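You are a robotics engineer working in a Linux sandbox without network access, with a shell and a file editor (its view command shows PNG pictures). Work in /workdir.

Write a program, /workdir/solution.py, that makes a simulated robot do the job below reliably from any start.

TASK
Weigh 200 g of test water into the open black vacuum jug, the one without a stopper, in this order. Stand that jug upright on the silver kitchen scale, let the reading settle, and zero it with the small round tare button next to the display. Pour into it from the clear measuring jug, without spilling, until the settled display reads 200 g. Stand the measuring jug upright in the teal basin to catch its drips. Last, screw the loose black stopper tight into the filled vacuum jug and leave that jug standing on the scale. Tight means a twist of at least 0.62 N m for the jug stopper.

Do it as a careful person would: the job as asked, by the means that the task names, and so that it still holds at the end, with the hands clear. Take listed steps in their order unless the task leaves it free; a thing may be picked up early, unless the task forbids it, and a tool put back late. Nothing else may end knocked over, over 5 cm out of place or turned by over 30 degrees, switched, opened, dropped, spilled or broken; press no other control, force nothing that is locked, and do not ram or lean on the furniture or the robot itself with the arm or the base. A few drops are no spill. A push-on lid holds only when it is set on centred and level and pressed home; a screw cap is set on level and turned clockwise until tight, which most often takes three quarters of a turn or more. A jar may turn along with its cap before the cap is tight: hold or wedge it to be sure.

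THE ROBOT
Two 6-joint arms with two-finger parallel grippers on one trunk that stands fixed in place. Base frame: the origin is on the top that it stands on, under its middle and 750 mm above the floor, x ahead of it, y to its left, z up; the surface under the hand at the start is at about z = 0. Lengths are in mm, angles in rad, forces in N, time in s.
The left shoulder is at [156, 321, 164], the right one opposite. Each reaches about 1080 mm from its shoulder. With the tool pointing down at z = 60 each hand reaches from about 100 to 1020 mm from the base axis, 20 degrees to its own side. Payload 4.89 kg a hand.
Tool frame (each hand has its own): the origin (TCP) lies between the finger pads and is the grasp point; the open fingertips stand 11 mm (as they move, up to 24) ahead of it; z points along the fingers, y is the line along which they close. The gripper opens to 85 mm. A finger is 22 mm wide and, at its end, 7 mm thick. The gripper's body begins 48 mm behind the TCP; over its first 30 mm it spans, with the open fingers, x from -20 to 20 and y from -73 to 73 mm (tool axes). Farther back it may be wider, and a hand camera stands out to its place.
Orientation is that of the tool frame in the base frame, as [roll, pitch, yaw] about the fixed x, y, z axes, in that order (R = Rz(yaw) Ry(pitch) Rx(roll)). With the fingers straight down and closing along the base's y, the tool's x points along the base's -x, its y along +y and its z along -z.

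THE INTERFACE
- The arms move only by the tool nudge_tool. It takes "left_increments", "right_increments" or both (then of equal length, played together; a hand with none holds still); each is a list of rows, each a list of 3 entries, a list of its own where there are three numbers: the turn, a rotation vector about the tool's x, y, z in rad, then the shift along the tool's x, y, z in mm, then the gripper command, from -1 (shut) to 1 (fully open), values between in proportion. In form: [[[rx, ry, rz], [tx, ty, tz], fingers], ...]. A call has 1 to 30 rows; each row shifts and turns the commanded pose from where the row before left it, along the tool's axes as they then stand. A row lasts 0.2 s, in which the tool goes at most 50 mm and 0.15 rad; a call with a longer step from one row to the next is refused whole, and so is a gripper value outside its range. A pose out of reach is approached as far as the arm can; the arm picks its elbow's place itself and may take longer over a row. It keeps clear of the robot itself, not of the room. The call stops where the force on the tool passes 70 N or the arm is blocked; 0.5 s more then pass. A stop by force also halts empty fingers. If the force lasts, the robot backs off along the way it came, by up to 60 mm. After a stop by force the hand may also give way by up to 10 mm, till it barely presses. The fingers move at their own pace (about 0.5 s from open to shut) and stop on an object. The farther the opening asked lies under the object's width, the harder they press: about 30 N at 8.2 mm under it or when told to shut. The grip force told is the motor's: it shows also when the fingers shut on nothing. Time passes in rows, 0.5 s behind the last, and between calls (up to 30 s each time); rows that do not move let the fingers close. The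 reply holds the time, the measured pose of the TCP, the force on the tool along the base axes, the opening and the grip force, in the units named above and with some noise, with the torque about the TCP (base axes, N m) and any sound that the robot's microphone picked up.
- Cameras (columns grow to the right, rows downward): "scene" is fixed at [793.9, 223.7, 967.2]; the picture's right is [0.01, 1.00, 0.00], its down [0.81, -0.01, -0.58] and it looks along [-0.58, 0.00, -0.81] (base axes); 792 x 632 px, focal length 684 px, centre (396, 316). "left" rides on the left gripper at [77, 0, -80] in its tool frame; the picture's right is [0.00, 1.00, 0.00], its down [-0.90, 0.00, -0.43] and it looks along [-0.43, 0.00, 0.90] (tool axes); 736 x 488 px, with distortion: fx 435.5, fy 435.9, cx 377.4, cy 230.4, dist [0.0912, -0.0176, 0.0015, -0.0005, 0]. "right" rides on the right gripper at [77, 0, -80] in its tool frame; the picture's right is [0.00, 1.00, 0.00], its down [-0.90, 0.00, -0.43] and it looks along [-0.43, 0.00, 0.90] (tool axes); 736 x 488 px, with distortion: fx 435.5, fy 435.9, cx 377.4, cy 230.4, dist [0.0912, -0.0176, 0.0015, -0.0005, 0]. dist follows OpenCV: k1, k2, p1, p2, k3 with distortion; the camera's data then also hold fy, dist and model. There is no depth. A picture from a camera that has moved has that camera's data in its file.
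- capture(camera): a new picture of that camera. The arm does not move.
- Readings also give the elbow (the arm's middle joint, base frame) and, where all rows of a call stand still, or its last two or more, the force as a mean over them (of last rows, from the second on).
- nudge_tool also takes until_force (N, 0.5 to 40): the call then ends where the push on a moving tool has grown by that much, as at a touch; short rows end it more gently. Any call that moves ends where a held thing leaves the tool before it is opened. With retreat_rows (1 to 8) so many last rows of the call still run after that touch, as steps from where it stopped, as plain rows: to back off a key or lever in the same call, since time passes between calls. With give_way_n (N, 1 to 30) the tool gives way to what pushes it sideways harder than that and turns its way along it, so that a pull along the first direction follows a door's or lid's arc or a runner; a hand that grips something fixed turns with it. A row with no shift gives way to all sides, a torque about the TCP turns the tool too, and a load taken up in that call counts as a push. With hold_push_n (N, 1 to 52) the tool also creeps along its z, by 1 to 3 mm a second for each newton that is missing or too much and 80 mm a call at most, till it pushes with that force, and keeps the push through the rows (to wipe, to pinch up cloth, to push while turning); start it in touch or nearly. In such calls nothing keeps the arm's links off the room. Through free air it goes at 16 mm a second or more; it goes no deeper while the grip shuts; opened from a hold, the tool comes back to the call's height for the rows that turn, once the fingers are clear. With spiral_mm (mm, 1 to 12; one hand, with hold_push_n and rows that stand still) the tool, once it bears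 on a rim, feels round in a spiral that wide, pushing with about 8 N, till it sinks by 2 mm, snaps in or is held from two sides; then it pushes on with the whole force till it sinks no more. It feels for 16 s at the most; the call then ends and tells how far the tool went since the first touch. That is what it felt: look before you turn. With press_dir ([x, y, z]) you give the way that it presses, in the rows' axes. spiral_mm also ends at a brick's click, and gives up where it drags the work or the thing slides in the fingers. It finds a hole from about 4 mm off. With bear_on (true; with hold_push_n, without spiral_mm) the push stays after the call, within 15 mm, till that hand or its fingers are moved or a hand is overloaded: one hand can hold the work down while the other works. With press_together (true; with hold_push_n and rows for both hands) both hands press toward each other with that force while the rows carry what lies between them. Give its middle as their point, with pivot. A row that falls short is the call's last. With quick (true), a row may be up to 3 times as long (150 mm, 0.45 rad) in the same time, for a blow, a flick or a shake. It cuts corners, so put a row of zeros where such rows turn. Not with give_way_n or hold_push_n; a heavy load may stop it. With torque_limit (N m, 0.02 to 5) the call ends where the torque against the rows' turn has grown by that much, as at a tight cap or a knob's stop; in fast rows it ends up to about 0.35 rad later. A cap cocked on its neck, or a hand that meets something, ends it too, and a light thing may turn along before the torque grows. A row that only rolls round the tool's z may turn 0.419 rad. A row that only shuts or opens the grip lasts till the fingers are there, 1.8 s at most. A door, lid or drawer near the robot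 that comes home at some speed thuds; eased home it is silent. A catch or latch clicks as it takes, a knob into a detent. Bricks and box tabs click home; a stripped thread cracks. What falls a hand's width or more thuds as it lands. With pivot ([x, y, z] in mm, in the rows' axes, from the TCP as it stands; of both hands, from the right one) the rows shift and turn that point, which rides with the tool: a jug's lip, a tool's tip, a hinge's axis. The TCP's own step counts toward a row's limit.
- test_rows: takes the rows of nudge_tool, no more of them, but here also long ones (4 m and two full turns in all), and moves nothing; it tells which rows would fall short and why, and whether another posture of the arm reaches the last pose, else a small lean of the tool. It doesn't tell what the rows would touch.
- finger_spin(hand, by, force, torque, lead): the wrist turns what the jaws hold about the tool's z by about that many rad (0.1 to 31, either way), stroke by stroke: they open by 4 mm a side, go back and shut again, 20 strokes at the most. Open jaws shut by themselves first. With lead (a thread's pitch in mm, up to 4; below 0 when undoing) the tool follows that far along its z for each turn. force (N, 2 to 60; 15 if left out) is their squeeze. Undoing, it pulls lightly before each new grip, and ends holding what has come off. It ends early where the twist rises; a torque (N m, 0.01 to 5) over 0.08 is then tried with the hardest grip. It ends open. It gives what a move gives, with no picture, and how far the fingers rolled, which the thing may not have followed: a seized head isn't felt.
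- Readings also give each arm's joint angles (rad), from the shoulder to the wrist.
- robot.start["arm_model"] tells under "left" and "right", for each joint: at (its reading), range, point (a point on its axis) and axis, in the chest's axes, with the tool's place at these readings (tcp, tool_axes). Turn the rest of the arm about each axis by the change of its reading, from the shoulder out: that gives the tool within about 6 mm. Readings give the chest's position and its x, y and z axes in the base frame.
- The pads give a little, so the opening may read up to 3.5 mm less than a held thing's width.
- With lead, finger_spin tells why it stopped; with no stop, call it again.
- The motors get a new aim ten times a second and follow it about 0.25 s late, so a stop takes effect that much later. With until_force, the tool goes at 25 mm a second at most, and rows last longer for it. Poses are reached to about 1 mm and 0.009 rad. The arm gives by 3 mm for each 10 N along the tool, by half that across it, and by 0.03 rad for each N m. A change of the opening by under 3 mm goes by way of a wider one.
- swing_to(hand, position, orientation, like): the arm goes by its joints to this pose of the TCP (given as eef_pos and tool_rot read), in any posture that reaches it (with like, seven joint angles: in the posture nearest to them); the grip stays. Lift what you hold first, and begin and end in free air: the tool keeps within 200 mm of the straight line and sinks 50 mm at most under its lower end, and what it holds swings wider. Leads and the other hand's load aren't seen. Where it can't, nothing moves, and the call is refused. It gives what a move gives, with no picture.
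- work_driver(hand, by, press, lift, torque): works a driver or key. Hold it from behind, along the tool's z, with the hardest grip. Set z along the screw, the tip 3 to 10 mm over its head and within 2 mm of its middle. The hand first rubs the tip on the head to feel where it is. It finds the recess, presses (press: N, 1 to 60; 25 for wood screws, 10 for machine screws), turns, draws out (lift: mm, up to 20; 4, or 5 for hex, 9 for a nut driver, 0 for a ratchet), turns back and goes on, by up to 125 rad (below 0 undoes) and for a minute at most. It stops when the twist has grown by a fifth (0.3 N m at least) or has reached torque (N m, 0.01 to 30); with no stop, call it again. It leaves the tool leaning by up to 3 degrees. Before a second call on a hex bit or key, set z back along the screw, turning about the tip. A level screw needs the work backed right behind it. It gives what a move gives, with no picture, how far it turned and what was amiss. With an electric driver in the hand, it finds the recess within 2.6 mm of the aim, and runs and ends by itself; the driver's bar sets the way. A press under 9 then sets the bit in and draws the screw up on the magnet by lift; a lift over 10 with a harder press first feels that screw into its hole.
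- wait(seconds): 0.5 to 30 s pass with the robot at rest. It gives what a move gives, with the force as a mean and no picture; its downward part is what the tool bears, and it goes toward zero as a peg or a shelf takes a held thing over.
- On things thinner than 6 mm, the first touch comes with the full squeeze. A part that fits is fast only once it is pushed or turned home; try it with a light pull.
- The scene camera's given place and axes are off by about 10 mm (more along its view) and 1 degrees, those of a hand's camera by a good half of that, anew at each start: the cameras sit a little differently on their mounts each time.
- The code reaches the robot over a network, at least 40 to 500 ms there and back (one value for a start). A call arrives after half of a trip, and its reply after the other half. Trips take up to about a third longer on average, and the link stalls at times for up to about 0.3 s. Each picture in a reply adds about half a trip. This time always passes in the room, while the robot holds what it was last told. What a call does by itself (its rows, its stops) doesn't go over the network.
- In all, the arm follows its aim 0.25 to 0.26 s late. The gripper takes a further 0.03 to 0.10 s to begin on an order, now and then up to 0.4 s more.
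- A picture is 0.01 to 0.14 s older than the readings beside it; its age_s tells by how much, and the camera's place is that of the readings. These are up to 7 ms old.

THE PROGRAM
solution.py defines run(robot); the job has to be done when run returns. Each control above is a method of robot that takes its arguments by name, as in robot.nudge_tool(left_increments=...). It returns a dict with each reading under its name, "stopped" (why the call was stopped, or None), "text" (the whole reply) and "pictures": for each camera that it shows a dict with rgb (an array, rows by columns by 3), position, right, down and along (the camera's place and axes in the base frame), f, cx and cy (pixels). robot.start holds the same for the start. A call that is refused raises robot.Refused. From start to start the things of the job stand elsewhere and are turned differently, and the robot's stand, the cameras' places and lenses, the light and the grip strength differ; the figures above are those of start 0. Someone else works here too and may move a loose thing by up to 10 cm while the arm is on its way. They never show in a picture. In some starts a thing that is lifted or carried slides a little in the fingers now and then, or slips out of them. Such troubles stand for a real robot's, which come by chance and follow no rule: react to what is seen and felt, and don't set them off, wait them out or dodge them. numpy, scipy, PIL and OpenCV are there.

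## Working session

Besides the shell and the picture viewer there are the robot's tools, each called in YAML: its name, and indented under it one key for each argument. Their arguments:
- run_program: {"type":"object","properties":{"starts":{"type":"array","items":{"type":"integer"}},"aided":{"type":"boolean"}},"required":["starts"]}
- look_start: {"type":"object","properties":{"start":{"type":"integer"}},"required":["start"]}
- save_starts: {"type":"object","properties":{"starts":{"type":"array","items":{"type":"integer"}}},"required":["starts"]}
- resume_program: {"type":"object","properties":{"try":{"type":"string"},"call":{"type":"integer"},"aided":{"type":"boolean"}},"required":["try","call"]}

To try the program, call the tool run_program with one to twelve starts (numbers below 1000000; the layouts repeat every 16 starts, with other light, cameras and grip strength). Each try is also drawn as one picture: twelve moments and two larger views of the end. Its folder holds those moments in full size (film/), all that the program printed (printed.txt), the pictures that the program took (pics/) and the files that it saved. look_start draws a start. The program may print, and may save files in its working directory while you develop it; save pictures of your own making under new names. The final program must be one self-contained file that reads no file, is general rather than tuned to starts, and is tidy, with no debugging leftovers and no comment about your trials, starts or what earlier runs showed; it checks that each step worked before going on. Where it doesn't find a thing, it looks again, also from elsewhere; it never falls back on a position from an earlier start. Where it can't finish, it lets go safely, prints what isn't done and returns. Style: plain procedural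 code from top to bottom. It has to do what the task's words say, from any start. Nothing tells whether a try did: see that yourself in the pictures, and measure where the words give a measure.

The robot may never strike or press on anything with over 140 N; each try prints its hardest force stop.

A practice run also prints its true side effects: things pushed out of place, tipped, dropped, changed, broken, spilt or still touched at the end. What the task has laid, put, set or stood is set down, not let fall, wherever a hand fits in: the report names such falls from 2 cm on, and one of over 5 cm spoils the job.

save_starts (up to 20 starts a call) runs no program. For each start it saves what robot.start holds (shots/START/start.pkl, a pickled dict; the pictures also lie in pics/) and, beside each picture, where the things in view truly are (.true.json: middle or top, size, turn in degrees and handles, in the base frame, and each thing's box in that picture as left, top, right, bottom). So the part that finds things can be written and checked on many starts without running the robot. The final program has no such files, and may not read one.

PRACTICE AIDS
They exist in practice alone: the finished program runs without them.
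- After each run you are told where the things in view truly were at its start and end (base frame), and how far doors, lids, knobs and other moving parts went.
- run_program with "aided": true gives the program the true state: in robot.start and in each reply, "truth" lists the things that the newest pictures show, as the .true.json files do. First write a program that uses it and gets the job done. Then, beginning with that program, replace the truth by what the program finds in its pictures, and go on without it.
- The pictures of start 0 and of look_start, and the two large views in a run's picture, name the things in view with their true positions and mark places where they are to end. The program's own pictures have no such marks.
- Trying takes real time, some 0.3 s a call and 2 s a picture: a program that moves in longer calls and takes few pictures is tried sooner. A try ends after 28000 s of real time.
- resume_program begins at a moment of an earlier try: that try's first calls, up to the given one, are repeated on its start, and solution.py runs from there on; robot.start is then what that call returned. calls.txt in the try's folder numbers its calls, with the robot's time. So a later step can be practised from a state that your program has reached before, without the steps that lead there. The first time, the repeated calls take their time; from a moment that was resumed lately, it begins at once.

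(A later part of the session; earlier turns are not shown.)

```bash
cd /workdir; cat src/b_vision.py
```

```text
# ---------------------------------------------------------------- cameras

def look(hand, settle=0.7):
    """A new picture of a hand's camera, taken once the arm has come to rest."""
    if settle:
        wait(settle)
    picture = bot.robot.capture(camera=hand)["pictures"][hand]
    lens = np.array([[picture["f"], 0, picture["cx"]], [0, picture.get("fy", picture["f"]), picture["cy"]], [0, 0, 1]])
    return SimpleNamespace(hand=hand, rgb=np.ascontiguousarray(picture["rgb"]), given=given_pose(picture), lens=lens,
                           distortion=np.array(picture.get("dist", np.zeros(5)), float), width=width(hand),
                           load=bot.load[hand], edges=None, blinds=blinds({side: joint_angles(side) for side in REST}))


def blinds(postures):
    """What may hide the scale, as balls: the arms in these postures, the mast's bracket and the vacuum jug."""
    corners = block(np.add(BRACKET[0], 8), np.add(BRACKET[1], -8))
    balls = [arm_balls(hand, angles)[:-3] for hand, angles in postures.items()]
    balls.append(np.c_[corners, np.full(len(corners), 12)])
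    if "jug" in bot.places:
        pose = compose(bot.aim["left"], bot.load["left"].pose) if bot.load["left"] else frame(bot.places["jug"])
        spine = [(0, 0, 50, 68), (0, 0, 80, 67), (0, 0, 110, 62), (0, 0, 145, 55), (0, 0, 180, 44)]
        balls.append(np.array([(*carried(pose, ball[:3]), ball[3]) for ball in spine]))
    return np.vstack(balls)


def sight_gaps(eye, points, balls):
    """By how much the line of sight to each point misses the nearest ball."""
    rays, middles = points - eye, balls[:, :3] - eye
    lengths = np.linalg.norm(rays, axis=1)
    along = middles @ rays.T / lengths
    nearest = np.clip(along, 0, lengths)
    return (np.sqrt((middles ** 2).sum(axis=1)[:, None] - nearest * (2 * along - nearest)) - balls[:, 3:]).min(axis=0)


def tool_pose(shot):
    return compose(shot.given, inverse(bot.mount[shot.hand]))


def camera(shot):
    return compose(shot.given, bot.correction[shot.hand])


def project(shot, points):
    """Columns and rows at which points show in a picture, and whether they lie within it."""
    x, y, z = np.moveaxis(seen_from(camera(shot), points), -1, 0)
    x, y = x / np.maximum(z, 1), y / np.maximum(z, 1)
    square = np.minimum(x * x + y * y, 2)
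    k1, k2, p1, p2, k3 = shot.distortion
    stretch = 1 + square * (k1 + square * (k2 + square * k3))
    column = (x * stretch + 2 * p1 * x * y + p2 * (square + 2 * x * x)) * shot.lens[0, 0] + shot.lens[0, 2]
    row = (y * stretch + 2 * p2 * x * y + p1 * (square + 2 * y * y)) * shot.lens[1, 1] + shot.lens[1, 2]
    rows, columns = shot.rgb.shape[:2]
    return column, row, (z > 1) & (column > 2) & (row > 2) & (column < columns - 3) & (row < rows - 3)


def sample(shot, image, points):
    """What an image, the size of the picture, holds at a grid of points; zero outside."""
    column, row, inside = project(shot, points)
    return cv2.remap(image, np.where(inside, column, -9).astype(np.float32), row.astype(np.float32), cv2.INTER_LINEAR)


def bench_grid(step):
    x, y = np.meshgrid(np.arange(*BENCH[0], step), np.arange(*BENCH[1], step), indexing="ij")
    return np.stack([x, y, np.zeros(x.shape)], axis=-1)


def bare_bench(shot):
    """Where a picture shows the green of the bench."""
    red, green, blue = cv2.split(cv2.GaussianBlur(shot.rgb.astype(np.float32), (0, 0), 1.5))
    return ((green > 1.1 * red) & (green > 1.06 * blue) & (green > 25)).astype(np.float32)


def bench_matches(shots, reach, step=1.25, half=18):
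    """Pairs of places at which two pictures put the same patch of the bench's grain."""
    grid, plans = bench_grid(step), []
    for shot in shots:
        grey = np.log(cv2.cvtColor(shot.rgb, cv2.COLOR_RGB2GRAY).astype(np.float32) + 10)
        bare = cv2.erode(bare_bench(shot), np.ones((7, 7)))
        around = cv2.GaussianBlur(grey * bare, (0, 0), 5) / (cv2.GaussianBlur(bare, (0, 0), 5) + 1e-3)
        grain = np.clip(cv2.GaussianBlur(grey, (0, 0), 0.8) - around, -0.1, 0.1) * bare
        plans.append((sample(shot, grain, grid), cv2.blur(sample(shot, bare, grid), (2 * half + 1,) * 2) > 0.85))
    wide, matches = half + int(reach / step), []
    for a, b in combinations(range(len(shots)), 2):
        both = (plans[a][1] & plans[b][1])[wide:-wide:12, wide:-wide:12]
        for i, j in np.argwhere(both) * 12 + wide:
            likeness = cv2.matchTemplate(plans[b][0][i - wide:i + wide + 1, j - wide:j + wide + 1],
                                         plans[a][0][i - half:i + half + 1, j - half:j + half + 1], cv2.TM_CCOEFF_NORMED)
            _, best, _, (column, row) = cv2.minMaxLoc(likeness)
            if best > 0.6 and 0 < min(row, column) and max(row, column) < len(likeness) - 1:
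                lines = likeness[row - 1:row + 2, column], likeness[row, column - 1:column + 2]
                fine = [(line[0] - line[2]) / (2 * (line[0] - 2 * line[1] + line[2]) - 1e-9) for line in lines]
                matches.append((a, b, grid[i, j], grid[i, j] + np.r_[np.add((row, column), fine) - wide + half, 0] * step))
    return matches


def calibrate(hand, shots):
    """Find how the camera really sits on the hand: all its pictures must agree about the bench."""
    def on_bench(change, given, rays):
        position = given[0] + given[1] @ change[:3]
        rays = np.einsum("nij,nj->ni", given[1] @ turn(change[3:] / 500), rays)
        return position[:, :2] - rays[:, :2] * position[:, 2:] / rays[:, 2:]

    change = np.zeros(6)
    for reach, scatter in ((26, 1.0), (5, 0.3)):
        matches = bench_matches(shots, reach)
        if len(matches) < 30:
            raise Setback(f"the {hand} camera shows too little to be calibrated")
        ends = []
        for k in (0, 1):
            given = [np.array([shots[match[k]].given[part] for match in matches]) for part in (0, 1)]
            ends.append((given, np.array([seen_from(camera(shots[match[k]]), match[k + 2]) for match in matches])))
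        change = least_squares(lambda c: np.r_[(on_bench(c, *ends[0]) - on_bench(c, *ends[1])).ravel(), c * scatter / 10],
                               change, loss="cauchy", f_scale=scatter).x
        bot.correction[hand] = change[:3], turn(change[3:] / 500)


def looking(hand, eye, targets):
    """The tool's pose at which its camera is at the eye and has the targets in the middle of its view."""
    along = unit(sum(unit(target - eye) for target in targets))
    right = unit(np.cross(UP, along))
    return compose((eye, np.stack([right, np.cross(along, right), along], axis=1)), inverse(bot.mount[hand]))


def viewpoint(hand, target, distance, towards, pitch, also=()):
    """The tool's pose at which its camera sees the target along a heading, pitched down."""
    eye = target - distance * (heading(towards) * cos(pitch) - UP * sin(pitch))
    return looking(hand, eye, [target, *also])


# ---------------------------------------------------------------- finding things

def edge_field(rgb):
    """For each pixel, how clear an edge it lies on and which way that runs, as a complex number of twice its angle."""
    image = cv2.GaussianBlur(np.log(rgb.astype(np.float32) + 20), (0, 0), 0.9)
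    down, across = np.gradient(image, axis=(0, 1))
    field = blurred(((down - 1j * across) ** 2).sum(axis=2), 1.0)
    strength = np.sqrt(np.abs(field))
    strongest = cv2.blur(cv2.dilate(strength, np.ones((7, 7))), (5, 5))
    return field / (strength + 1e-6) / (strongest + 0.012)


def blurred(field, sigma):
    pair = np.ascontiguousarray(field, np.complex64).view(np.float32).reshape(*field.shape, 2)
    return cv2.GaussianBlur(pair, (0, 0), sigma).view(np.complex64)[..., 0]


def hidden_by_hand(shot):
    """Where the fingers, and a black thing between them, hide the view."""
    half, tip = shot.width / 2, fingertip(shot.width)
    boxes = [((-12, half - 1, -30), (12, half + 10, tip + 1)), ((-14, half + 1, -55), (15, half + 22, tip - 30)),
             ((-20, 0, -70), (20, 75, -42))]
    solids = [block(*box) * (1, side, 1) for box in boxes for side in (-1, 1)]
    if shot.load and shot.load.name != "measure":
        body = np.vstack([ring(radius + 2, height, 12) for radius, height in OUTLINE[shot.load.name]])
        solids.append(carried(shot.load.pose, body))
    mask = np.zeros(shot.rgb.shape[:2], np.uint8)
    for solid in solids:
        column, row, _ = project(shot, carried(tool_pose(shot), solid))
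        cv2.fillConvexPoly(mask, cv2.convexHull(np.c_[column, row].astype(np.int32)), 1)
    return mask > 0


def edges_along(shot, points, tangents, blur):
    """The edges at points of a picture, turned so that those along the tangents are real and positive.

    The blur is in mm at the points. Points out of view give NaN.
    """
    if shot.edges is None:
        shot.edges, shot.hidden = {0: edge_field(shot.rgb)}, hidden_by_hand(shot)
        shot.edges[0][shot.hidden] = 0
    level = int(round(blur * shot.lens[0, 0] / np.abs(camera(shot)[0][2] - points[..., 2]).mean()))
    if level not in shot.edges:
        shot.edges[level] = blurred(shot.edges[0], level)
    column, row, inside = project(shot, points)
    ahead = project(shot, points + tangents)
    way = ahead[0] - column + 1j * (ahead[1] - row)
    pair = cv2.remap(shot.edges[level][..., None].view(np.float32), np.atleast_2d(column).astype(np.float32),
                     np.atleast_2d(row).astype(np.float32), cv2.INTER_LINEAR)
    along = pair.view(np.complex64).reshape(way.shape) * np.conj(way / (np.abs(way) + 1e-9)) ** 2
    inside &= ~shot.hidden[np.where(inside, row, 0).astype(int), np.where(inside, column, 0).astype(int)]
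    return np.where(inside, along, np.nan)


def with_tangents(line):
    tangents = np.gradient(line, axis=0)
    return np.c_[line, tangents / np.linalg.norm(tangents, axis=1, keepdims=True)]


def rounded_box(middle, half_x, half_y, radius, step):
    corners = [np.add(middle, (x * (half_x - radius), y * (half_y - radius), 0)) + radius * heading(k * pi / 2 + a)
               for k, (x, y) in enumerate([(1, 1), (-1, 1), (-1, -1), (1, -1)]) for a in np.linspace(0, pi / 2, 5)]
    return along_line(corners + corners[:1], step)


@cache
def fixed_lines(name):
    """The edges that a thing shows from every side, as points with tangents."""
    lines = [ring(radius, height, min(radius / 4, 5)) for radius, height in RINGS[name]]
    if name == "scale":
        lines += [rounded_box(PLATE, *PLATE_HALVES, 17, 7), rounded_box(DISPLAY, *DISPLAY_HALVES, 0.5, 4)]
    if name == "jug":
        lines += [along_line([(-35, 16 * side, 198), (-46, 13.5 * side, 199), (-60, 6 * side, 200), (-60.5, 0, 200)], 2.5)
                  for side in (-1, 1)]
    if name == "measure":
        rim = lines[0]
        rim[:, :2] *= 1 + 0.185 * np.exp(-(np.arctan2(rim[:, 1:2], -rim[:, :1]) / 0.33) ** 2)
    return np.vstack([with_tangents(line) for line in lines])


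def outline(name, eye):
    """The edges that a thing shows to an eye, both in its own frame, as points with tangents."""
    lines = [fixed_lines(name)]
    if name in HANDLE:
        radius, height, spread, rise = with_tangents(along_line(OUTLINE[name], 6)).T
        bearing = (radius + spread / np.maximum(rise, 0.2) * (eye[2] - height)) / max(np.hypot(*eye[:2]), 1)
        for side in (-1, 1):
            angle = np.arctan2(eye[1], eye[0]) + side * np.arccos(np.clip(bearing, -1, 1))
            wall = np.stack([radius * cos(angle), radius * sin(angle), height, spread * cos(angle), spread * sin(angle), rise], axis=1)
            lines.append(wall[(np.abs(bearing) < 1) & (height < 180)])
        bar = with_tangents(np.insert(along_line(HANDLE[name], 3.5), 1, 0, axis=1))
        across = np.cross(bar[:, 3:], eye - bar[:, :3]) * HANDLE_HALVES[name]
        across *= HANDLE_HALVES[name] / np.linalg.norm(across, axis=1, keepdims=True)
        lines += [np.c_[bar[:, :3] + side * across, bar[:, 3:]] for side in (-1, 1)]
    lines = np.vstack(lines)
    if name == "jug":
        radius, height = along_line(OUTLINE[name], 12).T
        share = (height - lines[:, 2:3]) / (eye[2] - lines[:, 2:3])
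        rays = lines[:, None, :2] + share[..., None] * (eye[:2] - lines[:, None, :2])
        lines = lines[~((np.linalg.norm(rays, axis=2) < radius - 1) & (share > 0) & (lines[:, 2:3] < 197)).any(axis=1)]
    return lines


def edge_marks(shot, lines, pose, blur, blinded=False):
    """How many points of the lines have an edge of the picture along them, and how many are in view.

    A point counts the less, the more its line is foreshortened.
    """
    eye, points, tangents = camera(shot)[0], carried(pose, lines[:, :3]), lines[:, 3:] @ pose[1].T
    along = edges_along(shot, points, tangents, blur)
    seen = np.isfinite(along) & (sight_gaps(eye, points, shot.blinds) > 0 if blinded else True)
    along, rays = along[seen], points[seen] - eye
    weights = np.sqrt(np.abs(1 - (rays * tangents[seen]).sum(axis=1) ** 2 / (rays ** 2).sum(axis=1)))
    return np.array([weights @ (np.maximum(along.real, 0) ** 4 / (np.abs(along) + 1e-6) ** 3), weights.sum()])


def likeness(name, shots, pose, blur=0.0):
    """How well the pictures show the edges of a thing in this pose: in sum over what chance gives, and from 0 to 1."""
    outlines = [outline(name, seen_from(pose, camera(shot)[0])) for shot in shots]
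    hits, count = sum(edge_marks(shot, lines, pose, blur, name == "scale") for shot, lines in zip(shots, outlines))
    return hits - count * (0.06 if blur else 0.12), hits / max(count, 0.4 * len(outlines[-1]))


def polish(score, pose, freedoms, blurs=(2.0, 0.0)):
    """The best scoring pose near the given one. The freedoms are shifts (0 to 2) and turns (3 to 5) in its own frame."""
    def changed(amounts):
        twist = np.zeros(6)
        twist[freedoms] = amounts
        return compose(pose, (twist[:3], turn(twist[3:] / 80)))

    amounts = np.zeros(len(freedoms))
    for blur in blurs:
        simplex = amounts + np.vstack([np.zeros(len(freedoms)), np.eye(len(freedoms)) * (blur + 0.8)])
        options = {"initial_simplex": simplex, "xatol": 0.1 + blur / 5, "fatol": np.inf, "maxfev": 40 * len(freedoms)}
        amounts = minimize(lambda a: -score(changed(a), blur)[0], amounts, method="Nelder-Mead", options=options).x
    return changed(amounts)


def ring_peaks(name, shots, grid, count):
    """The places of a grid at which the pictures best show a thing's rings."""
    step, votes = grid[1, 0, 0] - grid[0, 0, 0], 0
    for radius, height in RINGS[name][:2]:
        views = np.array([edges_along(shot, grid + height * UP, heading(0), 0.6 * step) for shot in shots])
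        plan = np.conj(np.nansum(views, axis=0)) / (np.isfinite(views).sum(axis=0) + 0.5)
        x, y = np.mgrid[-int(radius / step) - 2:int(radius / step) + 3, -int(radius / step) - 2:int(radius / step) + 3] * step
        band = np.maximum(0, 1 - np.abs(np.hypot(x, y) - radius) / step)
        votes = votes + fftconvolve(plan, -band / band.sum() * np.exp(-2j * np.arctan2(y, x)), mode="same").real
    peaks = np.argwhere(votes == cv2.dilate(votes, np.ones((7, 7))))
    return [grid[i, j] for i, j in sorted(peaks, key=lambda peak: -votes[tuple(peak)])[:count]]


def best_place(name, shots, last=None, reach=None):
    """Where the pictures best show a thing, within reach of its last place or anywhere on the bench, and how well."""
    def rough(pose):
        return likeness(name, shots, pose, 3.0)[0]

    if reach is None:
        spots = ring_peaks(name, shots, bench_grid(2.0), 24 if name == "scale" else 6)
    else:
        span = np.arange(-reach - RINGS[name][0][0], reach + RINGS[name][0][0], 2.0)
        grid = last[:3] + np.stack(np.meshgrid(span, span, [0.0], indexing="ij"), axis=-1)[:, :, 0]
        spots = [spot for spot in ring_peaks(name, shots, grid, 8) if np.linalg.norm(spot - last[:3]) < reach][:4]
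    if name not in (*HANDLE, "scale"):
        angles, freedoms = [0.0 if last is None else last[3]], [0, 1]
    elif reach is not None and reach <= NEARBY:
        angles, freedoms = last[3] + radians([-12, -6, 0, 6, 12]), [0, 1, 5]
    else:
        angles, freedoms = np.linspace(-pi, pi, 60, endpoint=False), [0, 1, 5]
    guesses = [max((frame(np.r_[spot, angle]) for angle in angles), key=rough) for spot in spots]
    guesses = sorted(guesses, key=rough, reverse=True)[:3] + ([] if reach is None else [frame(last)])
    fits = [polish(partial(likeness, name, shots), guess, freedoms) for guess in guesses]
    best = max(fits, key=lambda pose: likeness(name, shots, pose)[0])
    return place_of(best), likeness(name, shots, best)[1]


def locate(name, shots, reach=None):
    """Take a thing's place from pictures. Tells whether they show it."""
    place, quality = best_place(name, shots, bot.places.get(name), reach)
    if name == "jug" and len(shots) > 1 and "scale" in bot.places:
        # It may stand on the bench, on the pan, or aslant on the scale's edge.
        near = np.all(np.abs(seen_from(frame(bot.places["scale"]), place[:3]) - PLATE)[:2] < np.add(PLATE_HALVES, 60))
        for height in (0, PAN[2] / 2, PAN[2]) if near else (0,):
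            if height != place[2]:
                other, better = best_place(name, shots, np.r_[place[:2], height, place[3]], 2 * NEARBY)
                if better > quality + 0.02 or not near:
                    place, quality = other, better
    seen = quality >= GOOD_FIT[name] * (0.85 if reach == NEARBY else 1)
    if seen:
        bot.places[name] = place
    return seen


def overview(hand, skew=0):
    """Pictures of a hand's half of the bench."""
    shots = []
    for target, towards, pitch in OVERVIEWS[hand]:
        if try_travel(hand, viewpoint(hand, (*target, 0), 560, radians(towards + skew), radians(pitch))):
            shots.append(look(hand))
    return shots


def find(hand, name, sides=(0, 50, -50, 90, 130)):
    """Fix a thing's place from two sides. If it is not about where it was, search the bench for it."""
    height, distance = SIGHT[name]
    for search in (False, True):
        if search and not locate(name, overview(hand, 25)):
            break
        shots = []
        for side in sides:
            target = on_thing(bot.places[name], PAN if name == "scale" else height * UP)
            if try_travel(hand, viewpoint(hand, target, distance, radians(side), radians(66))):
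                shots.append(look(hand))
                if len(shots) > 1 and locate(name, shots[-2:], FAR):
                    return bot.places[name]
        if len(shots) == 1 and locate(name, shots, FAR):
            return bot.places[name]
    raise Setback(f"the {WORDS[name]} is not to be seen")


def confirm(hand, name, tolerance=6.0):
    """Check from where the hand is that a thing still stands at its place, unless that is hidden, and refine it."""
    before, shot = bot.places[name], look(hand)
    if name == "scale" and edge_marks(shot, fixed_lines(name), frame(before), 0, True)[1] < 0.3 * len(fixed_lines(name)):
        return before
    if not locate(name, [shot], NEARBY):
        raise Setback(f"the {WORDS[name]} is no longer where it was")
    change = bot.places[name] - before
    if np.linalg.norm(change[:2]) > tolerance or abs(wrap(change[3])) > radians(1.5 * tolerance):
        raise Setback(f"the {WORDS[name]} has been moved")
    return bot.places[name]


@cache
def tick_pattern():
    """A patch of the measuring jug's wall, and where the red ticks lie on it."""
    height, angle = np.mgrid[60:130:0.5, -120:-91:0.5]
    radius = np.interp(height, *np.transpose(OUTLINE["measure"])[::-1])
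    ink = sum((np.abs(height - z) < 0.8) & (first < angle) & (angle < last) for z, first, last in TICKS)
    return np.stack([radius * cos(radians(angle)), radius * sin(radians(angle)), height], axis=-1), ink[5:-5].astype(np.float32)


def load_likeness(name, shot, pose, blur=0.0):
    """Like likeness, for a thing in the fingers. The water distorts the measuring jug's foot: its rim and ticks tell."""
    if name != "measure":
        return likeness(name, [shot], pose, blur)
    rim = np.vstack([with_tangents(ring(radius, MEASURE_LIP[2], 2)) for radius in MEASURE_RIM])
    wall, ink = tick_pattern()
    red, green, _ = cv2.split(np.log(sample(shot, shot.rgb, carried(pose, wall)) + np.float32(20)))
    redness = red - green
    ridges = np.clip(redness[5:-5] - np.maximum(redness[:-10], redness[10:]), 0, 0.12)
    ticks = cv2.matchTemplate(*(cv2.GaussianBlur(image, (0, 0), 0.7 + blur) for image in (ridges, ink)), cv2.TM_CCOEFF_NORMED)
    score = ticks[0, 0] + edge_marks(shot, rim, pose, blur / 2)[0] / (0.5 * len(rim))
    return score, score / 2


def check_load(hand, settle=0.7, ignore=0.0):
    """See how a load lies in the fingers, in which it may have slid. Tells the change in mm, if over those to ignore.

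    The right camera judges the left hand's load too, but from afar only its height and tilt.
    """
    load, shot = bot.load[hand], look("right", settle)
    shot.load = None
    tool, freedoms, shifts = (tool_pose(shot), [0, 1, 2, 4], (0, -4, 4, -8, 8)) if hand == "right" else (measured(hand), [2, 4], (0,))

    def score(slide, blur=0.0):
        return load_likeness(load.name, shot, compose(compose(tool, slide), load.pose), blur)

    slides = [(np.array([x, 0.0, z]), turn([0, angle, 0])) for x in shifts for z in (0, -4, 4, 8, 12)
              for angle in (0, -0.05, 0.05, -0.1, 0.1, -0.16, 0.16)]
    slides = slides[:1] + sorted(slides, key=lambda slide: -score(slide, 3.0)[0])[:3]
    best = max((polish(score, slide, freedoms) for slide in slides), key=score)
    if DEBUG: bot.q = score(best)[1], score(slides[0])[1], best
    if score(best)[1] < GOOD_HOLD[load.name]:
        raise Setback(f"the {WORDS[load.name]} does not lie in the fingers as it should")
    points = carried(load.pose, surface(load.name, 20))
    change = np.linalg.norm(carried(best, points) - points, axis=1).max()
    if DEBUG: bot.change = change
    if change <= ignore:
        return 0.0
    load.pose = compose(best, load.pose)
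    return change


# ---------------------------------------------------------------- the display

@cache
def glyphs():
    ink = np.array([[" .+#".index(mark) for mark in row] for row in TYPE], np.float32)
    return np.hsplit(cv2.GaussianBlur(cv2.resize(ink, None, fx=3, fy=3), (0, 0), 1.0), 11)


def read_display(shot):
    """The grams that the display shows in a picture, or None if they cannot be read."""
    grey = -cv2.cvtColor(shot.rgb, cv2.COLOR_RGB2GRAY).astype(np.float32)
    for count, pitch in ((3, 11.0), (2, 11.85), (1, 11.85)):
        middles = [k - (count + 0.6) / 2 for k in range(count)] + [(count + 0.5) / 2]
        marks = []
        for middle in middles:
            down, right = np.mgrid[-30:31, -22.5:23] * pitch / 30
            points = DISPLAY + np.stack([2 - down, -right - middle * pitch, 0 * down], axis=-1)
            cell = sample(shot, grey, on_thing(bot.places["scale"], points))
            marks.append([cv2.dilate(cv2.matchTemplate(cell, glyph, cv2.TM_CCOEFF_NORMED), np.ones((3, 3))) for glyph in glyphs()])
        marks = np.array(marks).reshape(count + 1, 11, -1)
        marks = marks[:, :, (marks[:-1, :10].max(axis=1).sum(axis=0) + marks[-1, 10]).argmax()]
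        ranked = np.sort(marks[:-1, :10], axis=1)
        if DEBUG: bot.ocr.append((count, ranked[:, -1].min(), marks[-1, 10], (ranked[:, -1] - ranked[:, -2]).min()))
        if min(ranked[:, -1].min(), marks[-1, 10]) > 0.65 and (ranked[:, -1] - ranked[:, -2]).min() > 0.025:
            return int("".join(map(str, marks[:-1, :10].argmax(axis=1))))
    return None


def grams_shown():
    """Read the display with the left camera, which has to face it."""
    for _ in range(3):
        shot = look("left", 0)
        grams = read_display(shot)
        if grams is None and locate("scale", [shot], FAR):
            grams = read_display(shot)
        if grams is not None:
            return grams
        wait(0.5)
    raise Setback("the display cannot be read")


def settled_grams():
    """The reading once it has stood still for two seconds."""
    readings = [grams_shown()]
    while len(readings) < 3 or len(set(readings[-3:])) > 1:
        if len(readings) > 12:
            return int(np.median(readings[-5:]))
        wait(0.8)
        readings.append(grams_shown())
    return readings[-1]


def face_display(other=None):
    """Bring the left camera to where it sees the display past the jug, and the jug's mouth as well."""
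    scale, room, mouth = bot.places["scale"], obstacles(), on_thing(bot.places["jug"], JUG_TOP * UP)
    display = on_thing(scale, rounded_box(DISPLAY, *DISPLAY_HALVES, 0.5, 12))

    def rate(pose):
        angles = usual_posture("left", pose)
        if angles is None:
            return -1000.0
        sight = sight_gaps(compose(pose, bot.mount["left"])[0], display, blinds({"left": angles})).min()
        return min(room_at("left", [pose], room, other=other), 10 + 2 * sight)

    options = [viewpoint("left", on_thing(scale, DISPLAY), distance, scale[3] + radians(towards), radians(pitch), [mouth])
               for distance in (370, 410, 450) for towards, pitch in
               [(-60, 65), (-75, 60), (-45, 68), (-85, 55), (-30, 72), (-60, 75), (0, 75), (-90, 75)]]
    travel("left", roomiest(options, rate))
    if not locate("scale", [look("left")], FAR):
        raise Setback("the scale is not in sight")
```

```bash
cd /workdir; sed -n 1,330p src/c_job.py
```

```text
# ---------------------------------------------------------------- taking and setting down

def load_at(name, grasp, place):
    """A thing as the load of a hand that grasps it at its place."""
    return SimpleNamespace(name=name, pose=compose(inverse(grasp), frame(place)))


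def holding(load, pose):
    """The tool's pose that brings its load into a pose."""
    return compose(pose, inverse(load.pose))


def close_in(hand, pose):
    """The last stretch towards a thing, on which nothing may be touched."""
    if feel(hand, pose, 6, 8):
        raise Setback(f"the {hand} fingers met something on their way")
    trim(hand, pose)


def grip(hand, name, narrowest, widest):
    if not narrowest < set_fingers(hand, SHUT) < widest:
        raise Setback(f"the fingers did not get hold of the {WORDS[name]}")


def release(hand, distance=70.0):
    """Open the fingers and draw them back."""
    bot.load[hand] = None
    set_fingers(hand, OPEN if width(hand) > 40 else HANDLE_OPENING)
    move(hand, backed_off(bot.aim[hand], distance), speed=25)


def set_down(hand, place, slack=14.0):
    """Lower the load from over its place until that bears it, and let go if this is within the slack of its height."""
    load = bot.load[hand]
    goal = holding(load, frame(place))
    trim(hand, raised(goal, max(compose(bot.aim[hand], load.pose)[0][2] - place[2], 12)))
    if not feel(hand, raised(goal, 10), 5.5, 8):
        feel(hand, raised(goal, -18), 5.5, 2)
    if abs(measured(hand)[0][2] - goal[0][2]) > slack:
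        move(hand, raised(bot.aim[hand], 20), speed=10)
        raise Setback(f"the {WORDS[load.name]} did not come to stand where it should")
    bot.places[load.name] = place
    release(hand)


def clear_hand(hand):
    """Put back whatever the hand carries, let go and withdraw."""
    wait(0.5)
    bot.aim[hand], load = measured(hand), bot.load[hand]
    if load and width(hand) > 5:
        above = raised(holding(load, frame(bot.places[load.name])), 35)
        if np.linalg.norm(above[0][:2] - bot.aim[hand][0][:2]) > 15:
            travel(hand, above, least=-15.0, **CARRYING)
        if load.name == "measure":
            with suppress(Setback):
                check_load(hand, ignore=SLIDE)
        set_down(hand, bot.places[load.name], np.inf)
    elif bot.aim[hand][0][2] < 260:
        release(hand)
    bot.load[hand] = None
    set_fingers(hand, OPEN)
    travel(hand, (REST[hand], tool_axes(pi)), least=-15.0)


def clear_hands():
    """Clear the empty hand first. A hand that is hemmed in tries again after the other."""
    waiting = sorted(REST, key=lambda hand: bool(bot.load[hand]))
    for hand in waiting * 2:
        if hand in waiting:
            with suppress(Setback, bot.robot.Refused):
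                clear_hand(hand)
                waiting.remove(hand)
    for hand in waiting:
        print(f"The {hand} hand could not withdraw.")


# ---------------------------------------------------------------- finding everything

def survey():
    """Look the bench over with both hands, calibrate their cameras on it and find the things."""
    for hand in REST:
        get_ready(hand)
    shots = []
    for skew in (0, 25):
        for hand in ("right", "left"):
            shots += overview(hand, skew)
            rest(hand)
            calibrate(hand, [shot for shot in shots if shot.hand == hand])
        missing = [name for name in WORDS if not locate(name, shots) and name != "stack"]
        if not missing:
            x, y = bot.places["jug"][:2]
            if x > EQUIPMENT[0] - JUG_SPOUT:
                # The equipment can only begin beyond a jug that stands in line with it.
                bot.corner[1] = max(EQUIPMENT[1], y + 70)
            return
    raise Setback(f"the {WORDS[missing[0]]} is not to be seen")


def look_again():
    """After a setback, see where everything stands now."""
    shots = []
    for hand in ("right", "left"):
        shots += overview(hand)
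        rest(hand)
    for name in ("scale", "jug", "measure", "basin", "stopper", "stack"):
        if shots and name in bot.places and bot.places[name][2] < JUG_TOP / 2 and not locate(name, shots, FAR):
            locate(name, shots)


# ---------------------------------------------------------------- the vacuum jug onto the scale

def jug_grips():
    """Poses, in the jug's frame, that take it by the collar with the fingers clear of spout and handle."""
    collar = (JUG_TOP + 0.5) * UP
    yield from ((collar, tool_axes(side)) for side in (pi, 0.0))
    for lean, skew, end in product(radians([12, 20]), radians([0, -35, 35]), (pi, 0.0)):
        yield from ((collar, tool_axes(side + skew, lean, end + skew)) for side in (pi, 0.0))


def jug_way(grasp, load, goal, lift, aside, laps, turn_first):
    """A way that carries the jug low over the bench to above its goal."""
    first, last = (raised(pose, lift - compose(pose, load.pose)[0][2]) for pose in (grasp, holding(load, frame(goal))))
    across = np.cross(UP, last[0] - first[0]) / max(np.linalg.norm(last[0] - first[0]), 1.0)
    middle = [((first[0] + last[0]) / 2 + aside * across, (first, last)[turn_first][1])] if turn_first is not None else []
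    return route([first, *middle, last], laps, speed=25)


def plan_jug_move(hand, jug, goal):
    """The grip on the jug, the goal for it and the kind of way there that leave most room."""
    room, carry_room = obstacles(["jug"]), obstacles(["jug", "scale"])
    points = on_thing(jug, surface("jug"))
    body = cKDTree(points[points[:, 2] < jug[2] + 180])

    def room_for(relative, place):
        reach = [raised(compose(frame(place), relative), height) for height in (50, 25, 0)]
        return min(room_at(hand, reach, room), room_at(hand, reach, body) + 8 if place is jug else np.inf)

    def rate(plan):
        relative, end, kind, fixed = plan
        grasp = compose(frame(jug), relative)
        load = load_at("jug", grasp, jug)
        return min(fixed, room_at(hand, jug_way(grasp, load, end, *kind), carry_room, load))

    goals = [goal + (0, 0, 0, angle) for angle in radians([0, -12, 12])]
    ends = [(relative, end, min(room_for(relative, jug), room_for(relative, end))) for relative in jug_grips() for end in goals]
    ends = sorted(ends, key=lambda entry: -min(entry[2], 15))[:12]
    kinds = [(lift, aside, laps, turn_first) for lift in (PAN[2] + 22, 75) for laps in (0, 1)
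             for aside, turn_first in [(0, None), *product((0, 60, -60, 110, -110), (0, 1))]]
    return roomiest(((relative, end, kind, fixed) for kind in kinds for relative, end, fixed in ends), rate,
                    min(7.0, ends[0][2]))[:3]


def jug_goal():
    """The middle of the pan, a little away from the tare button, with the handle pointing ahead."""
    return np.r_[on_thing(bot.places["scale"], PAN + (5, 3, 0)), 0.0]


def stands_on_pan():
    off = bot.places["jug"] - jug_goal()
    return abs(off[2]) < 1 and np.linalg.norm(off[:2]) < 14 and abs(wrap(off[3])) < radians(22)


def stand_jug_on_scale():
    hand = "left"
    set_fingers(hand, OPEN)
    find(hand, "scale")
    jug = find(hand, "jug")
    watched = try_travel("right", looking("right", WATCH, [on_thing(bot.places["scale"], PAN)]))
    relative, goal, kind = plan_jug_move(hand, jug, jug_goal())
    travel(hand, raised(compose(frame(jug), relative), 50))
    jug = confirm(hand, "jug")
    grasp = compose(frame(jug), relative)
    trim(hand, raised(grasp, 50))
    close_in(hand, grasp)
    grip(hand, "jug", 75, 82)
    bot.load[hand] = load_at("jug", grasp, jug)
    way = jug_way(grasp, bot.load[hand], goal, *kind)
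    move(hand, way[0], speed=12)
    if weight(hand) < 2:
        raise Setback("the vacuum jug did not come up")
    go(hand, way)
    if watched:
        confirm("right", "scale", 8)
        with suppress(Setback):
            for _ in range(2):
                if not check_load(hand, ignore=10):
                    break
                move(hand, raised(holding(bot.load[hand], frame(goal)), 20), speed=8, spin_speed=0.03)
    grams = weight(hand) / 0.00981
    set_down(hand, goal)
    confirm(hand, "jug", NEARBY)
    if not stands_on_pan():
        raise Setback("the vacuum jug does not stand in the middle of the scale")
    rest("right")
    face_display()
    if not bot.tare_pressed and abs(settled_grams() - grams) > 60:
        raise Setback("the scale does not bear the whole weight of the vacuum jug")


# ---------------------------------------------------------------- the tare button

def tare_press(away, lean, lean_to, skew):
    """The pose in which the shut fingers just touch the button, leaning away from the jug."""
    tip = on_thing(bot.places["scale"], BUTTON) - 5.5 * heading(away + lean_to)
    return backed_off((tip, tool_axes(away + skew, lean, away + lean_to)), fingertip(SHUT))


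def tare_approach(press):
    """Down past the jug, and the last stretch along the fingers."""
    return [raised(backed_off(press, 40), height) for height in (190, 150, 110, 70, 35, 0)] + [press]


def zero_scale():
    hand = "left"
    set_fingers(hand, SHUT)
    away = np.arctan2(*(bot.places["scale"] - bot.places["jug"])[1::-1])
    room = obstacles(["scale"])
    options = list(product(radians([12, 9, 15]), radians([0, 25, 50, 75, -20]), radians([-20, 0, 20, -40])))
    manner = roomiest(options, lambda option: room_at(hand, tare_approach(tare_press(away, *option)), room, other=NOTHING))
    above, *_, near, _ = tare_approach(tare_press(away, *manner))
    rest("right", taken_up(hand, [bot.aim[hand], above, near]))
    travel(hand, above)
    move(hand, near, speed=30)
    confirm(hand, "scale")
    press = tare_press(away, *manner)
    trim(hand, backed_off(press, 40))
    close_in(hand, backed_off(press, 8))
    wait(1.5)
    bot.tare_pressed = True
    feel(hand, backed_off(press, -8), 5, 1.5)
    go(hand, route([bot.aim[hand], near, above], speed=30))
    set_fingers(hand, OPEN)
    face_display()
    if settled_grams() != 0:
        raise Setback("the display does not show zero")


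# ---------------------------------------------------------------- pouring

def measure_grasp(measure):
    """The pads on the handle's top bar and the fingertips against the wall, which keeps the jug from sagging."""
    return on_thing(measure, (77, 0, 122)), tool_axes(measure[3] + pi, radians(35), measure[3])


def measure_pinch(measure):
    """The pads on the handle's top bar and the wrist over the jug, so that the arm hardly moves as the jug turns."""
    return on_thing(measure, (86, 0, 133)), tool_axes(measure[3] + pi, radians(20), measure[3] + pi)


def find_measure():
    facing = np.degrees(bot.places["measure"][3]) + 180
    sides = (facing + side for side in (-110, -60, 0, 60, 110, 180))
    return find("right", "measure", sorted(sides, key=lambda side: -cos(radians(side))))


def turn_measure():
    """If the arm has no room behind the handle, slide the measuring jug round where it stands."""
    hand = "right"
    measure, room = bot.places["measure"], obstacles(["measure"])

    def arc(start, angle):
        shares = (1 - cos(np.linspace(0, pi, int(abs(angle) / 0.035) + 2))) / 2
        return [raised(measure_pinch(start + (0, 0, 0, share * angle)), 1) for share in shares]

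    def rate(angle):
        grasp = measure_grasp(measure + (0, 0, 0, angle))
        return min(room_at(hand, [backed_off(grasp, 75), grasp, raised(grasp, 130)], room),
                   room_at(hand, arc(measure, angle)[::4], room, load_at("measure", measure_pinch(measure), measure))
                   if angle else np.inf)

    angle = roomiest(radians([0, 30, -30, 50, -50, 70, -70, 90, -90, 110, -110]), rate, 12)
    if angle:
        if try_travel(hand, (on_thing(measure, (30, 0, 310)), tool_axes(measure[3] + pi))):
            measure = confirm(hand, "measure")
        travel(hand, raised(measure_pinch(measure), 90))
        trim(hand, raised(measure_pinch(measure), 40))
        close_in(hand, measure_pinch(measure))
        grip(hand, "measure", 18, 25)
        go(hand, arc(measure, angle))
        bot.places["measure"] = measure + (0, 0, 0, angle)
        release(hand)


def take_measure():
    hand = "right"
    travel(hand, backed_off(measure_grasp(bot.places["measure"]), 75))
    grasp = measure_grasp(confirm(hand, "measure"))
    trim(hand, backed_off(grasp, 75))
    close_in(hand, backed_off(grasp, 12))
    measure = confirm(hand, "measure", 4)
    grasp = measure_grasp(measure)
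    set_fingers(hand, 30)
    move(hand, (grasp[0] - 3 * heading(measure[3]), grasp[1]), speed=4)
    grip(hand, "measure", 18, 25)
    bot.load[hand] = load_at("measure", grasp, measure)
    move(hand, raised(bot.aim[hand], 18), speed=5)
    if weight(hand) < 1.5:
        raise Setback("the measuring jug did not come up")
    if check_load(hand) > 20:
        raise Setback("the measuring jug hangs askew in the fingers")


def pouring_pose(load, towards, tilt):
    """The tool's pose for a tilt of the measuring jug, in degrees. The lip comes over the mouth before water can flow."""
    ahead = np.interp(tilt, [0, 25, 45], [-100, -52, 4])
    above = np.interp(tilt, [0, 45, 52, 60, 70], [75, 42, 30, 22, 16])
    lip = bot.places["jug"][:3] + (JUG_TOP + above) * UP + ahead * heading(towards)
    rotation = turn(heading(towards + pi / 2) * radians(tilt)) @ turn(UP * (towards + pi))
    return holding(load, (lip - rotation @ MEASURE_LIP, rotation))


def tip(tilt, degrees_a_row=1.2, back_after=None):
    """Ease the measuring jug to a tilt; if a number of seconds is given, stay there for so long and come back."""
    shares = (1 - cos(np.linspace(0, pi, int(1.6 * abs(tilt - bot.tilt) / degrees_a_row) + 2))) / 2
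    poses = [pouring_pose(bot.load["right"], bot.towards, bot.tilt + share * (tilt - bot.tilt)) for share in shares]
    if back_after is None:
        bot.tilt = tilt
    else:
        poses += poses[-1:] * round(back_after / 0.2) + poses[-2::-1]
    go("right", poses[1:])


def re_aim():
    """If the measuring jug has slid in the fingers, bring its lip back over the mouth, a little short of running."""
    if check_load("right", 0, SLIDE):
        bot.brink -= 1.5
        bot.tilt = min(bot.tilt, bot.brink)
        move("right", pouring_pose(bot.load["right"], bot.towards, bot.tilt), speed=8, spin_speed=0.03)
```

```bash
cd /workdir; sed -n 331,625p src/c_job.py
```

```text
def watch_stream():
    """Watch the display until the water runs slowly. Tells the grams still missing, or 0 if they are about to come."""
    missing, rise = TARGET_GRAMS - grams_shown(), np.inf
    while missing > 3 and rise > missing / 10:
        wait(0.5)
        rise = missing - (TARGET_GRAMS - grams_shown())
        missing -= rise
        if missing <= rise + 1:
            return 0
    return missing


def stream(missing):
    """Tip further in steps that shrink with what is missing, until only the last grams are."""
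    for _ in range(40):
        if missing <= LAST_GRAMS or bot.brink > STEEPEST_TILT:
            return
        re_aim()
        bot.brink += np.clip(0.6 * missing / GRAMS_A_DEGREE, 0.25, 2.5)
        tip(bot.brink, 0.6)
        missing = watch_stream()


def dose():
    """Pour most of the water in a stream and the rest in dashes, after each of which the display settles."""
    missing = TARGET_GRAMS - settled_grams()
    for _ in range(45):
        if missing <= 0:
            return
        if bot.brink > STEEPEST_TILT:
            break
        if missing > LAST_GRAMS:
            stream(missing)
            bot.brink -= 0.2
            tip(bot.brink - 5)
        else:
            re_aim()
            tip(bot.brink, back_after=0.4 * missing)
        before, missing = missing, TARGET_GRAMS - settled_grams()
        if before - missing < before / 3:
            bot.brink += 0.25
    raise Setback(f"the display does not rise above {TARGET_GRAMS - missing} g")


def pour():
    hand = "right"
    rest("left")
    set_fingers(hand, HANDLE_OPENING)
    find_measure()
    turn_measure()
    measure, tilts = bot.places["measure"], np.arange(READY_TILT, 76, 5)
    load, room = load_at("measure", measure_grasp(measure), measure), obstacles(["measure"])
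    bot.towards = roomiest(radians([90, 105, 75, 120, 60]),
                           lambda a: room_at(hand, [pouring_pose(load, a, tilt) for tilt in tilts], room, load, NOTHING), 10)
    face_display(np.vstack([taken_up(hand, [pouring_pose(load, bot.towards, tilt) for tilt in tilts[::3]], load),
                            taken_up(hand, [raised(measure_grasp(measure), height) for height in (0, 130)])]))
    if settled_grams() >= TARGET_GRAMS:
        return
    take_measure()
    move(hand, raised(bot.aim[hand], 130), speed=20)
    bot.tilt = READY_TILT
    travel(hand, pouring_pose(bot.load[hand], bot.towards, bot.tilt), **CARRYING)
    for _ in range(TRIES):
        check_load(hand)
        confirm("left", "scale")
        confirm("left", "jug")
        trim(hand, pouring_pose(bot.load[hand], bot.towards, bot.tilt))
        try:
            bot.brink = max(DRY_TILT, bot.brink - 1)
            tip(max(DRY_TILT, bot.brink - 5), 2.6)
            trim(hand, bot.aim[hand])
            dose()
        finally:
            if width(hand) > 5:
                tip(min(bot.tilt, DRY_TILT), 2.0)
                tip(READY_TILT, 2.6)
        grams = settled_grams()
        if grams > TARGET_GRAMS:
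            print(f"The display reads {grams} g.")
        if grams >= TARGET_GRAMS:
            return
    raise Setback(f"the display keeps falling below {TARGET_GRAMS} g")


# ---------------------------------------------------------------- the measuring jug into the basin

def place_in_basin(angle):
    return np.r_[bot.places["basin"][:3] + BASIN_FLOOR * UP - 12 * heading(angle), angle]


def stand_measure_in_basin():
    hand = "right"
    if not bot.load[hand]:
        find(hand, "basin")
        if np.linalg.norm((find_measure() - bot.places["basin"])[:2]) < 30:
            return
        set_fingers(hand, HANDLE_OPENING)
        turn_measure()
        take_measure()
        move(hand, raised(bot.aim[hand], 80), speed=20)
    load, room = bot.load[hand], obstacles(["basin"])
    for _ in range(TRIES):
        basin = bot.places["basin"]
        angle = roomiest(radians([-90, -70, -110, -50, -130, -30]), lambda a: room_at(
            hand, [raised(holding(load, frame(place_in_basin(a))), height) for height in (70, 35, 0)], room))
        travel(hand, raised(holding(load, frame(place_in_basin(angle))), 70), **CARRYING)
        if not locate("basin", [look(hand)], FAR):
            raise Setback("the basin is no longer where it was")
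        if np.linalg.norm(bot.places["basin"] - basin) < 8:
            break
    check_load(hand, 0)
    set_down(hand, place_in_basin(angle))
    measure = confirm(hand, "measure", 12)
    if np.linalg.norm((measure - bot.places["basin"])[:2]) > 30:
        raise Setback("the measuring jug does not stand in the basin")


# ---------------------------------------------------------------- the stopper

def stopper_grasp(place):
    """The grasp on the stopper's rim, with the camera on the side to which the place is headed."""
    return place[:3] + STOPPER_GRIP * UP, tool_axes(place[3])


def in_mouth(side, depth):
    """The stopper's place when it is so deep in the jug's mouth."""
    return np.r_[bot.places["jug"][:3] + (JUG_TOP - depth) * UP, side]


def stopper_depth(hand):
    return bot.places["jug"][2] + JUG_TOP - compose(measured(hand), bot.load[hand].pose)[0][2]


def take_stopper():
    hand = "right"
    stopper = find(hand, "stopper", (0, 50, -50, 90, -90))
    room = obstacles(["stopper"])
    side = roomiest(radians([180, 210, 150, 240, 120, 270, 90, 60, 300]), lambda a: room_at(
        hand, [raised(stopper_grasp(np.r_[stopper[:3], a]), height) for height in (240, 180, 120, 60, 30, 0)], room))
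    travel(hand, raised(stopper_grasp(np.r_[stopper[:3], side]), 240))
    move(hand, raised(bot.aim[hand], -190))
    stopper = np.r_[confirm(hand, "stopper")[:3], side]
    grasp = stopper_grasp(stopper)
    trim(hand, raised(grasp, 50))
    close_in(hand, grasp)
    grip(hand, "stopper", 67, 74)
    bot.places["stopper"], bot.load[hand] = stopper, load_at("stopper", grasp, stopper)
    move(hand, raised(grasp, 240), speed=20)
    if width(hand) < 60:
        raise Setback("the stopper did not come up")


def insert_stopper():
    """Set the stopper level into the mouth, down onto the thread."""
    hand = "right"
    set_fingers(hand, OPEN)
    rest("left", taken_up(hand, [stopper_grasp(in_mouth(radians(270), depth)) for depth in (0, -90)]))
    find(hand, "jug", (90, 130, 45, 0, 180))
    take_stopper()
    load, room = bot.load[hand], obstacles(["jug"])

    def at_depth(side, depth):
        return holding(load, frame(in_mouth(side, depth)))

    side = roomiest(radians([270, 240, 300, 210, 180]), lambda a: room_at(hand, [at_depth(a, -50), at_depth(a, 12)], room))
    travel(hand, at_depth(side, -50))
    for _ in range(2):
        confirm(hand, "jug")
        move(hand, at_depth(side, -6), speed=15)
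        trim(hand, at_depth(side, -6), 0.5)
        if feel(hand, at_depth(side, 20), 6, 1.5) and stopper_depth(hand) > 7:
            bot.places["stopper"] = in_mouth(side, stopper_depth(hand))
            release(hand, 50)
            return
        move(hand, at_depth(side, -50), speed=15)
    raise Setback("the stopper does not go into the mouth")


def hold_handle(other):
    """The right hand keeps the vacuum jug from turning."""
    hand = "right"
    jug, room = bot.places["jug"], obstacles(["jug"])
    options = [(on_thing(jug, (95, 0, 152)), tool_axes(jug[3], radians(lean), jug[3])) for lean in (40, 46, 34, 52)]
    grasp = roomiest(options, lambda pose: room_at(hand, [backed_off(pose, d) for d in (70, 35, 0)], room, other=other))
    travel(hand, backed_off(grasp, 70))
    set_fingers(hand, HANDLE_OPENING)
    trim(hand, backed_off(grasp, 70))
    close_in(hand, grasp)
    grip(hand, "jug", 12, 30)


def twist():
    """The torque with which the stopper resists being turned clockwise."""
    return float(reading("left", "torque")[2])


def twist_on(angle):
    """Turn the stopper clockwise under a light push. Tells whether the final torque stopped that."""
    hand = "left"
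    position, rotation = bot.aim[hand]
    axis = compose(bot.aim[hand], bot.load[hand].pose)[0]
    poses = [(axis + spin @ (position - axis), spin @ rotation) for spin in (turn(-angle * k / 10 * UP) for k in range(1, 11))]
    why = follow(hand, poses, hold_push_n=SCREW_PUSH, torque_limit=max(0.1, FINAL_TORQUE - twist()))
    if why and "torque" not in why:
        raise Setback(f"the stopper could not be turned ({why})")
    stopped = bool(why) or twist() > FINAL_TORQUE - 0.1
    bot.screwed += 0 if stopped else angle
    return stopped


def screw_stroke(angle):
    """One stroke of the wrist. Tells whether the stopper has come tight, which a second, slow twist must bear out."""
    while angle >= 0.64:
        angle -= 0.64
        if twist_on(0.64):
            angle -= 0.3
            if twist_on(0.3):
                return True
    return False


def screw_stopper_tight():
    hand = "left"
    set_fingers(hand, OPEN)
    room, last = obstacles(["jug", "stopper"]), bot.places["jug"][3] + radians(60)
    depth = in_mouth(0, 0)[2] - bot.places["stopper"][2]

    def stroke(first):
        return [stopper_grasp(in_mouth(side, depth)) for side in np.linspace(first, last, 12)]

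    first = roomiest(last + radians([230, 195, 160, 120]), lambda a: room_at(hand, stroke(a), room, other=NOTHING), 10)
    rest("right")
    travel(hand, raised(stopper_grasp(in_mouth(first, depth)), 50))
    hold_handle(taken_up(hand, stroke(first)))
    confirm(hand, "jug")
    for _ in range(5):
        close_in(hand, stopper_grasp(in_mouth(first, depth)))
        grip(hand, "stopper", 67, 74)
        bot.load[hand] = load_at("stopper", bot.aim[hand], in_mouth(first, depth))
        try:
            tight = screw_stroke(first - last)
            depth = stopper_depth(hand)
        finally:
            bot.places["stopper"] = in_mouth(first, depth)
            move(hand, raised(bot.aim[hand], 0.3 * SCREW_PUSH))
            release(hand, 20)
        if tight:
            break
        side = place_of(bot.aim[hand])[3]
        go(hand, [(bot.aim[hand][0], tool_axes(a)) for a in np.linspace(first - (first - side) % (2 * pi), first, 30)])
    else:
        raise Setback("the stopper does not come tight")
    if bot.screwed < pi / 2 and depth < 14:
        raise Setback("the stopper is stuck before it is home")
    release("right")
    move(hand, raised(bot.aim[hand], 60))
    rest("right")
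    confirm(hand, "jug", 10)
    move(hand, raised(bot.aim[hand], 120))


# ---------------------------------------------------------------- the job

STEPS = [
    ("find the things", survey),
    ("stand the vacuum jug on the scale", stand_jug_on_scale),
    ("zero the scale", zero_scale),
    (f"pour {TARGET_GRAMS} g of water", pour),
    ("stand the measuring jug in the basin", stand_measure_in_basin),
    ("set the stopper into the vacuum jug", insert_stopper),
    ("screw the stopper tight", screw_stopper_tight),
]


def run(robot):
    connect(robot)
    for number, (words, step) in enumerate(STEPS):
        for attempt in range(TRIES):
            try:
                if attempt and number:
                    look_again()
                    if number > 1 and not stands_on_pan():
                        stand_jug_on_scale()
                step()
                break
            except (Setback, robot.Refused) as trouble:
                print(f"Trying to {words}: {trouble}.")
                clear_hands()
        else:
            print("Not done: " + "; ".join(words for words, _ in STEPS[number:]) + ".")
            return
    print("The job is done.")
```

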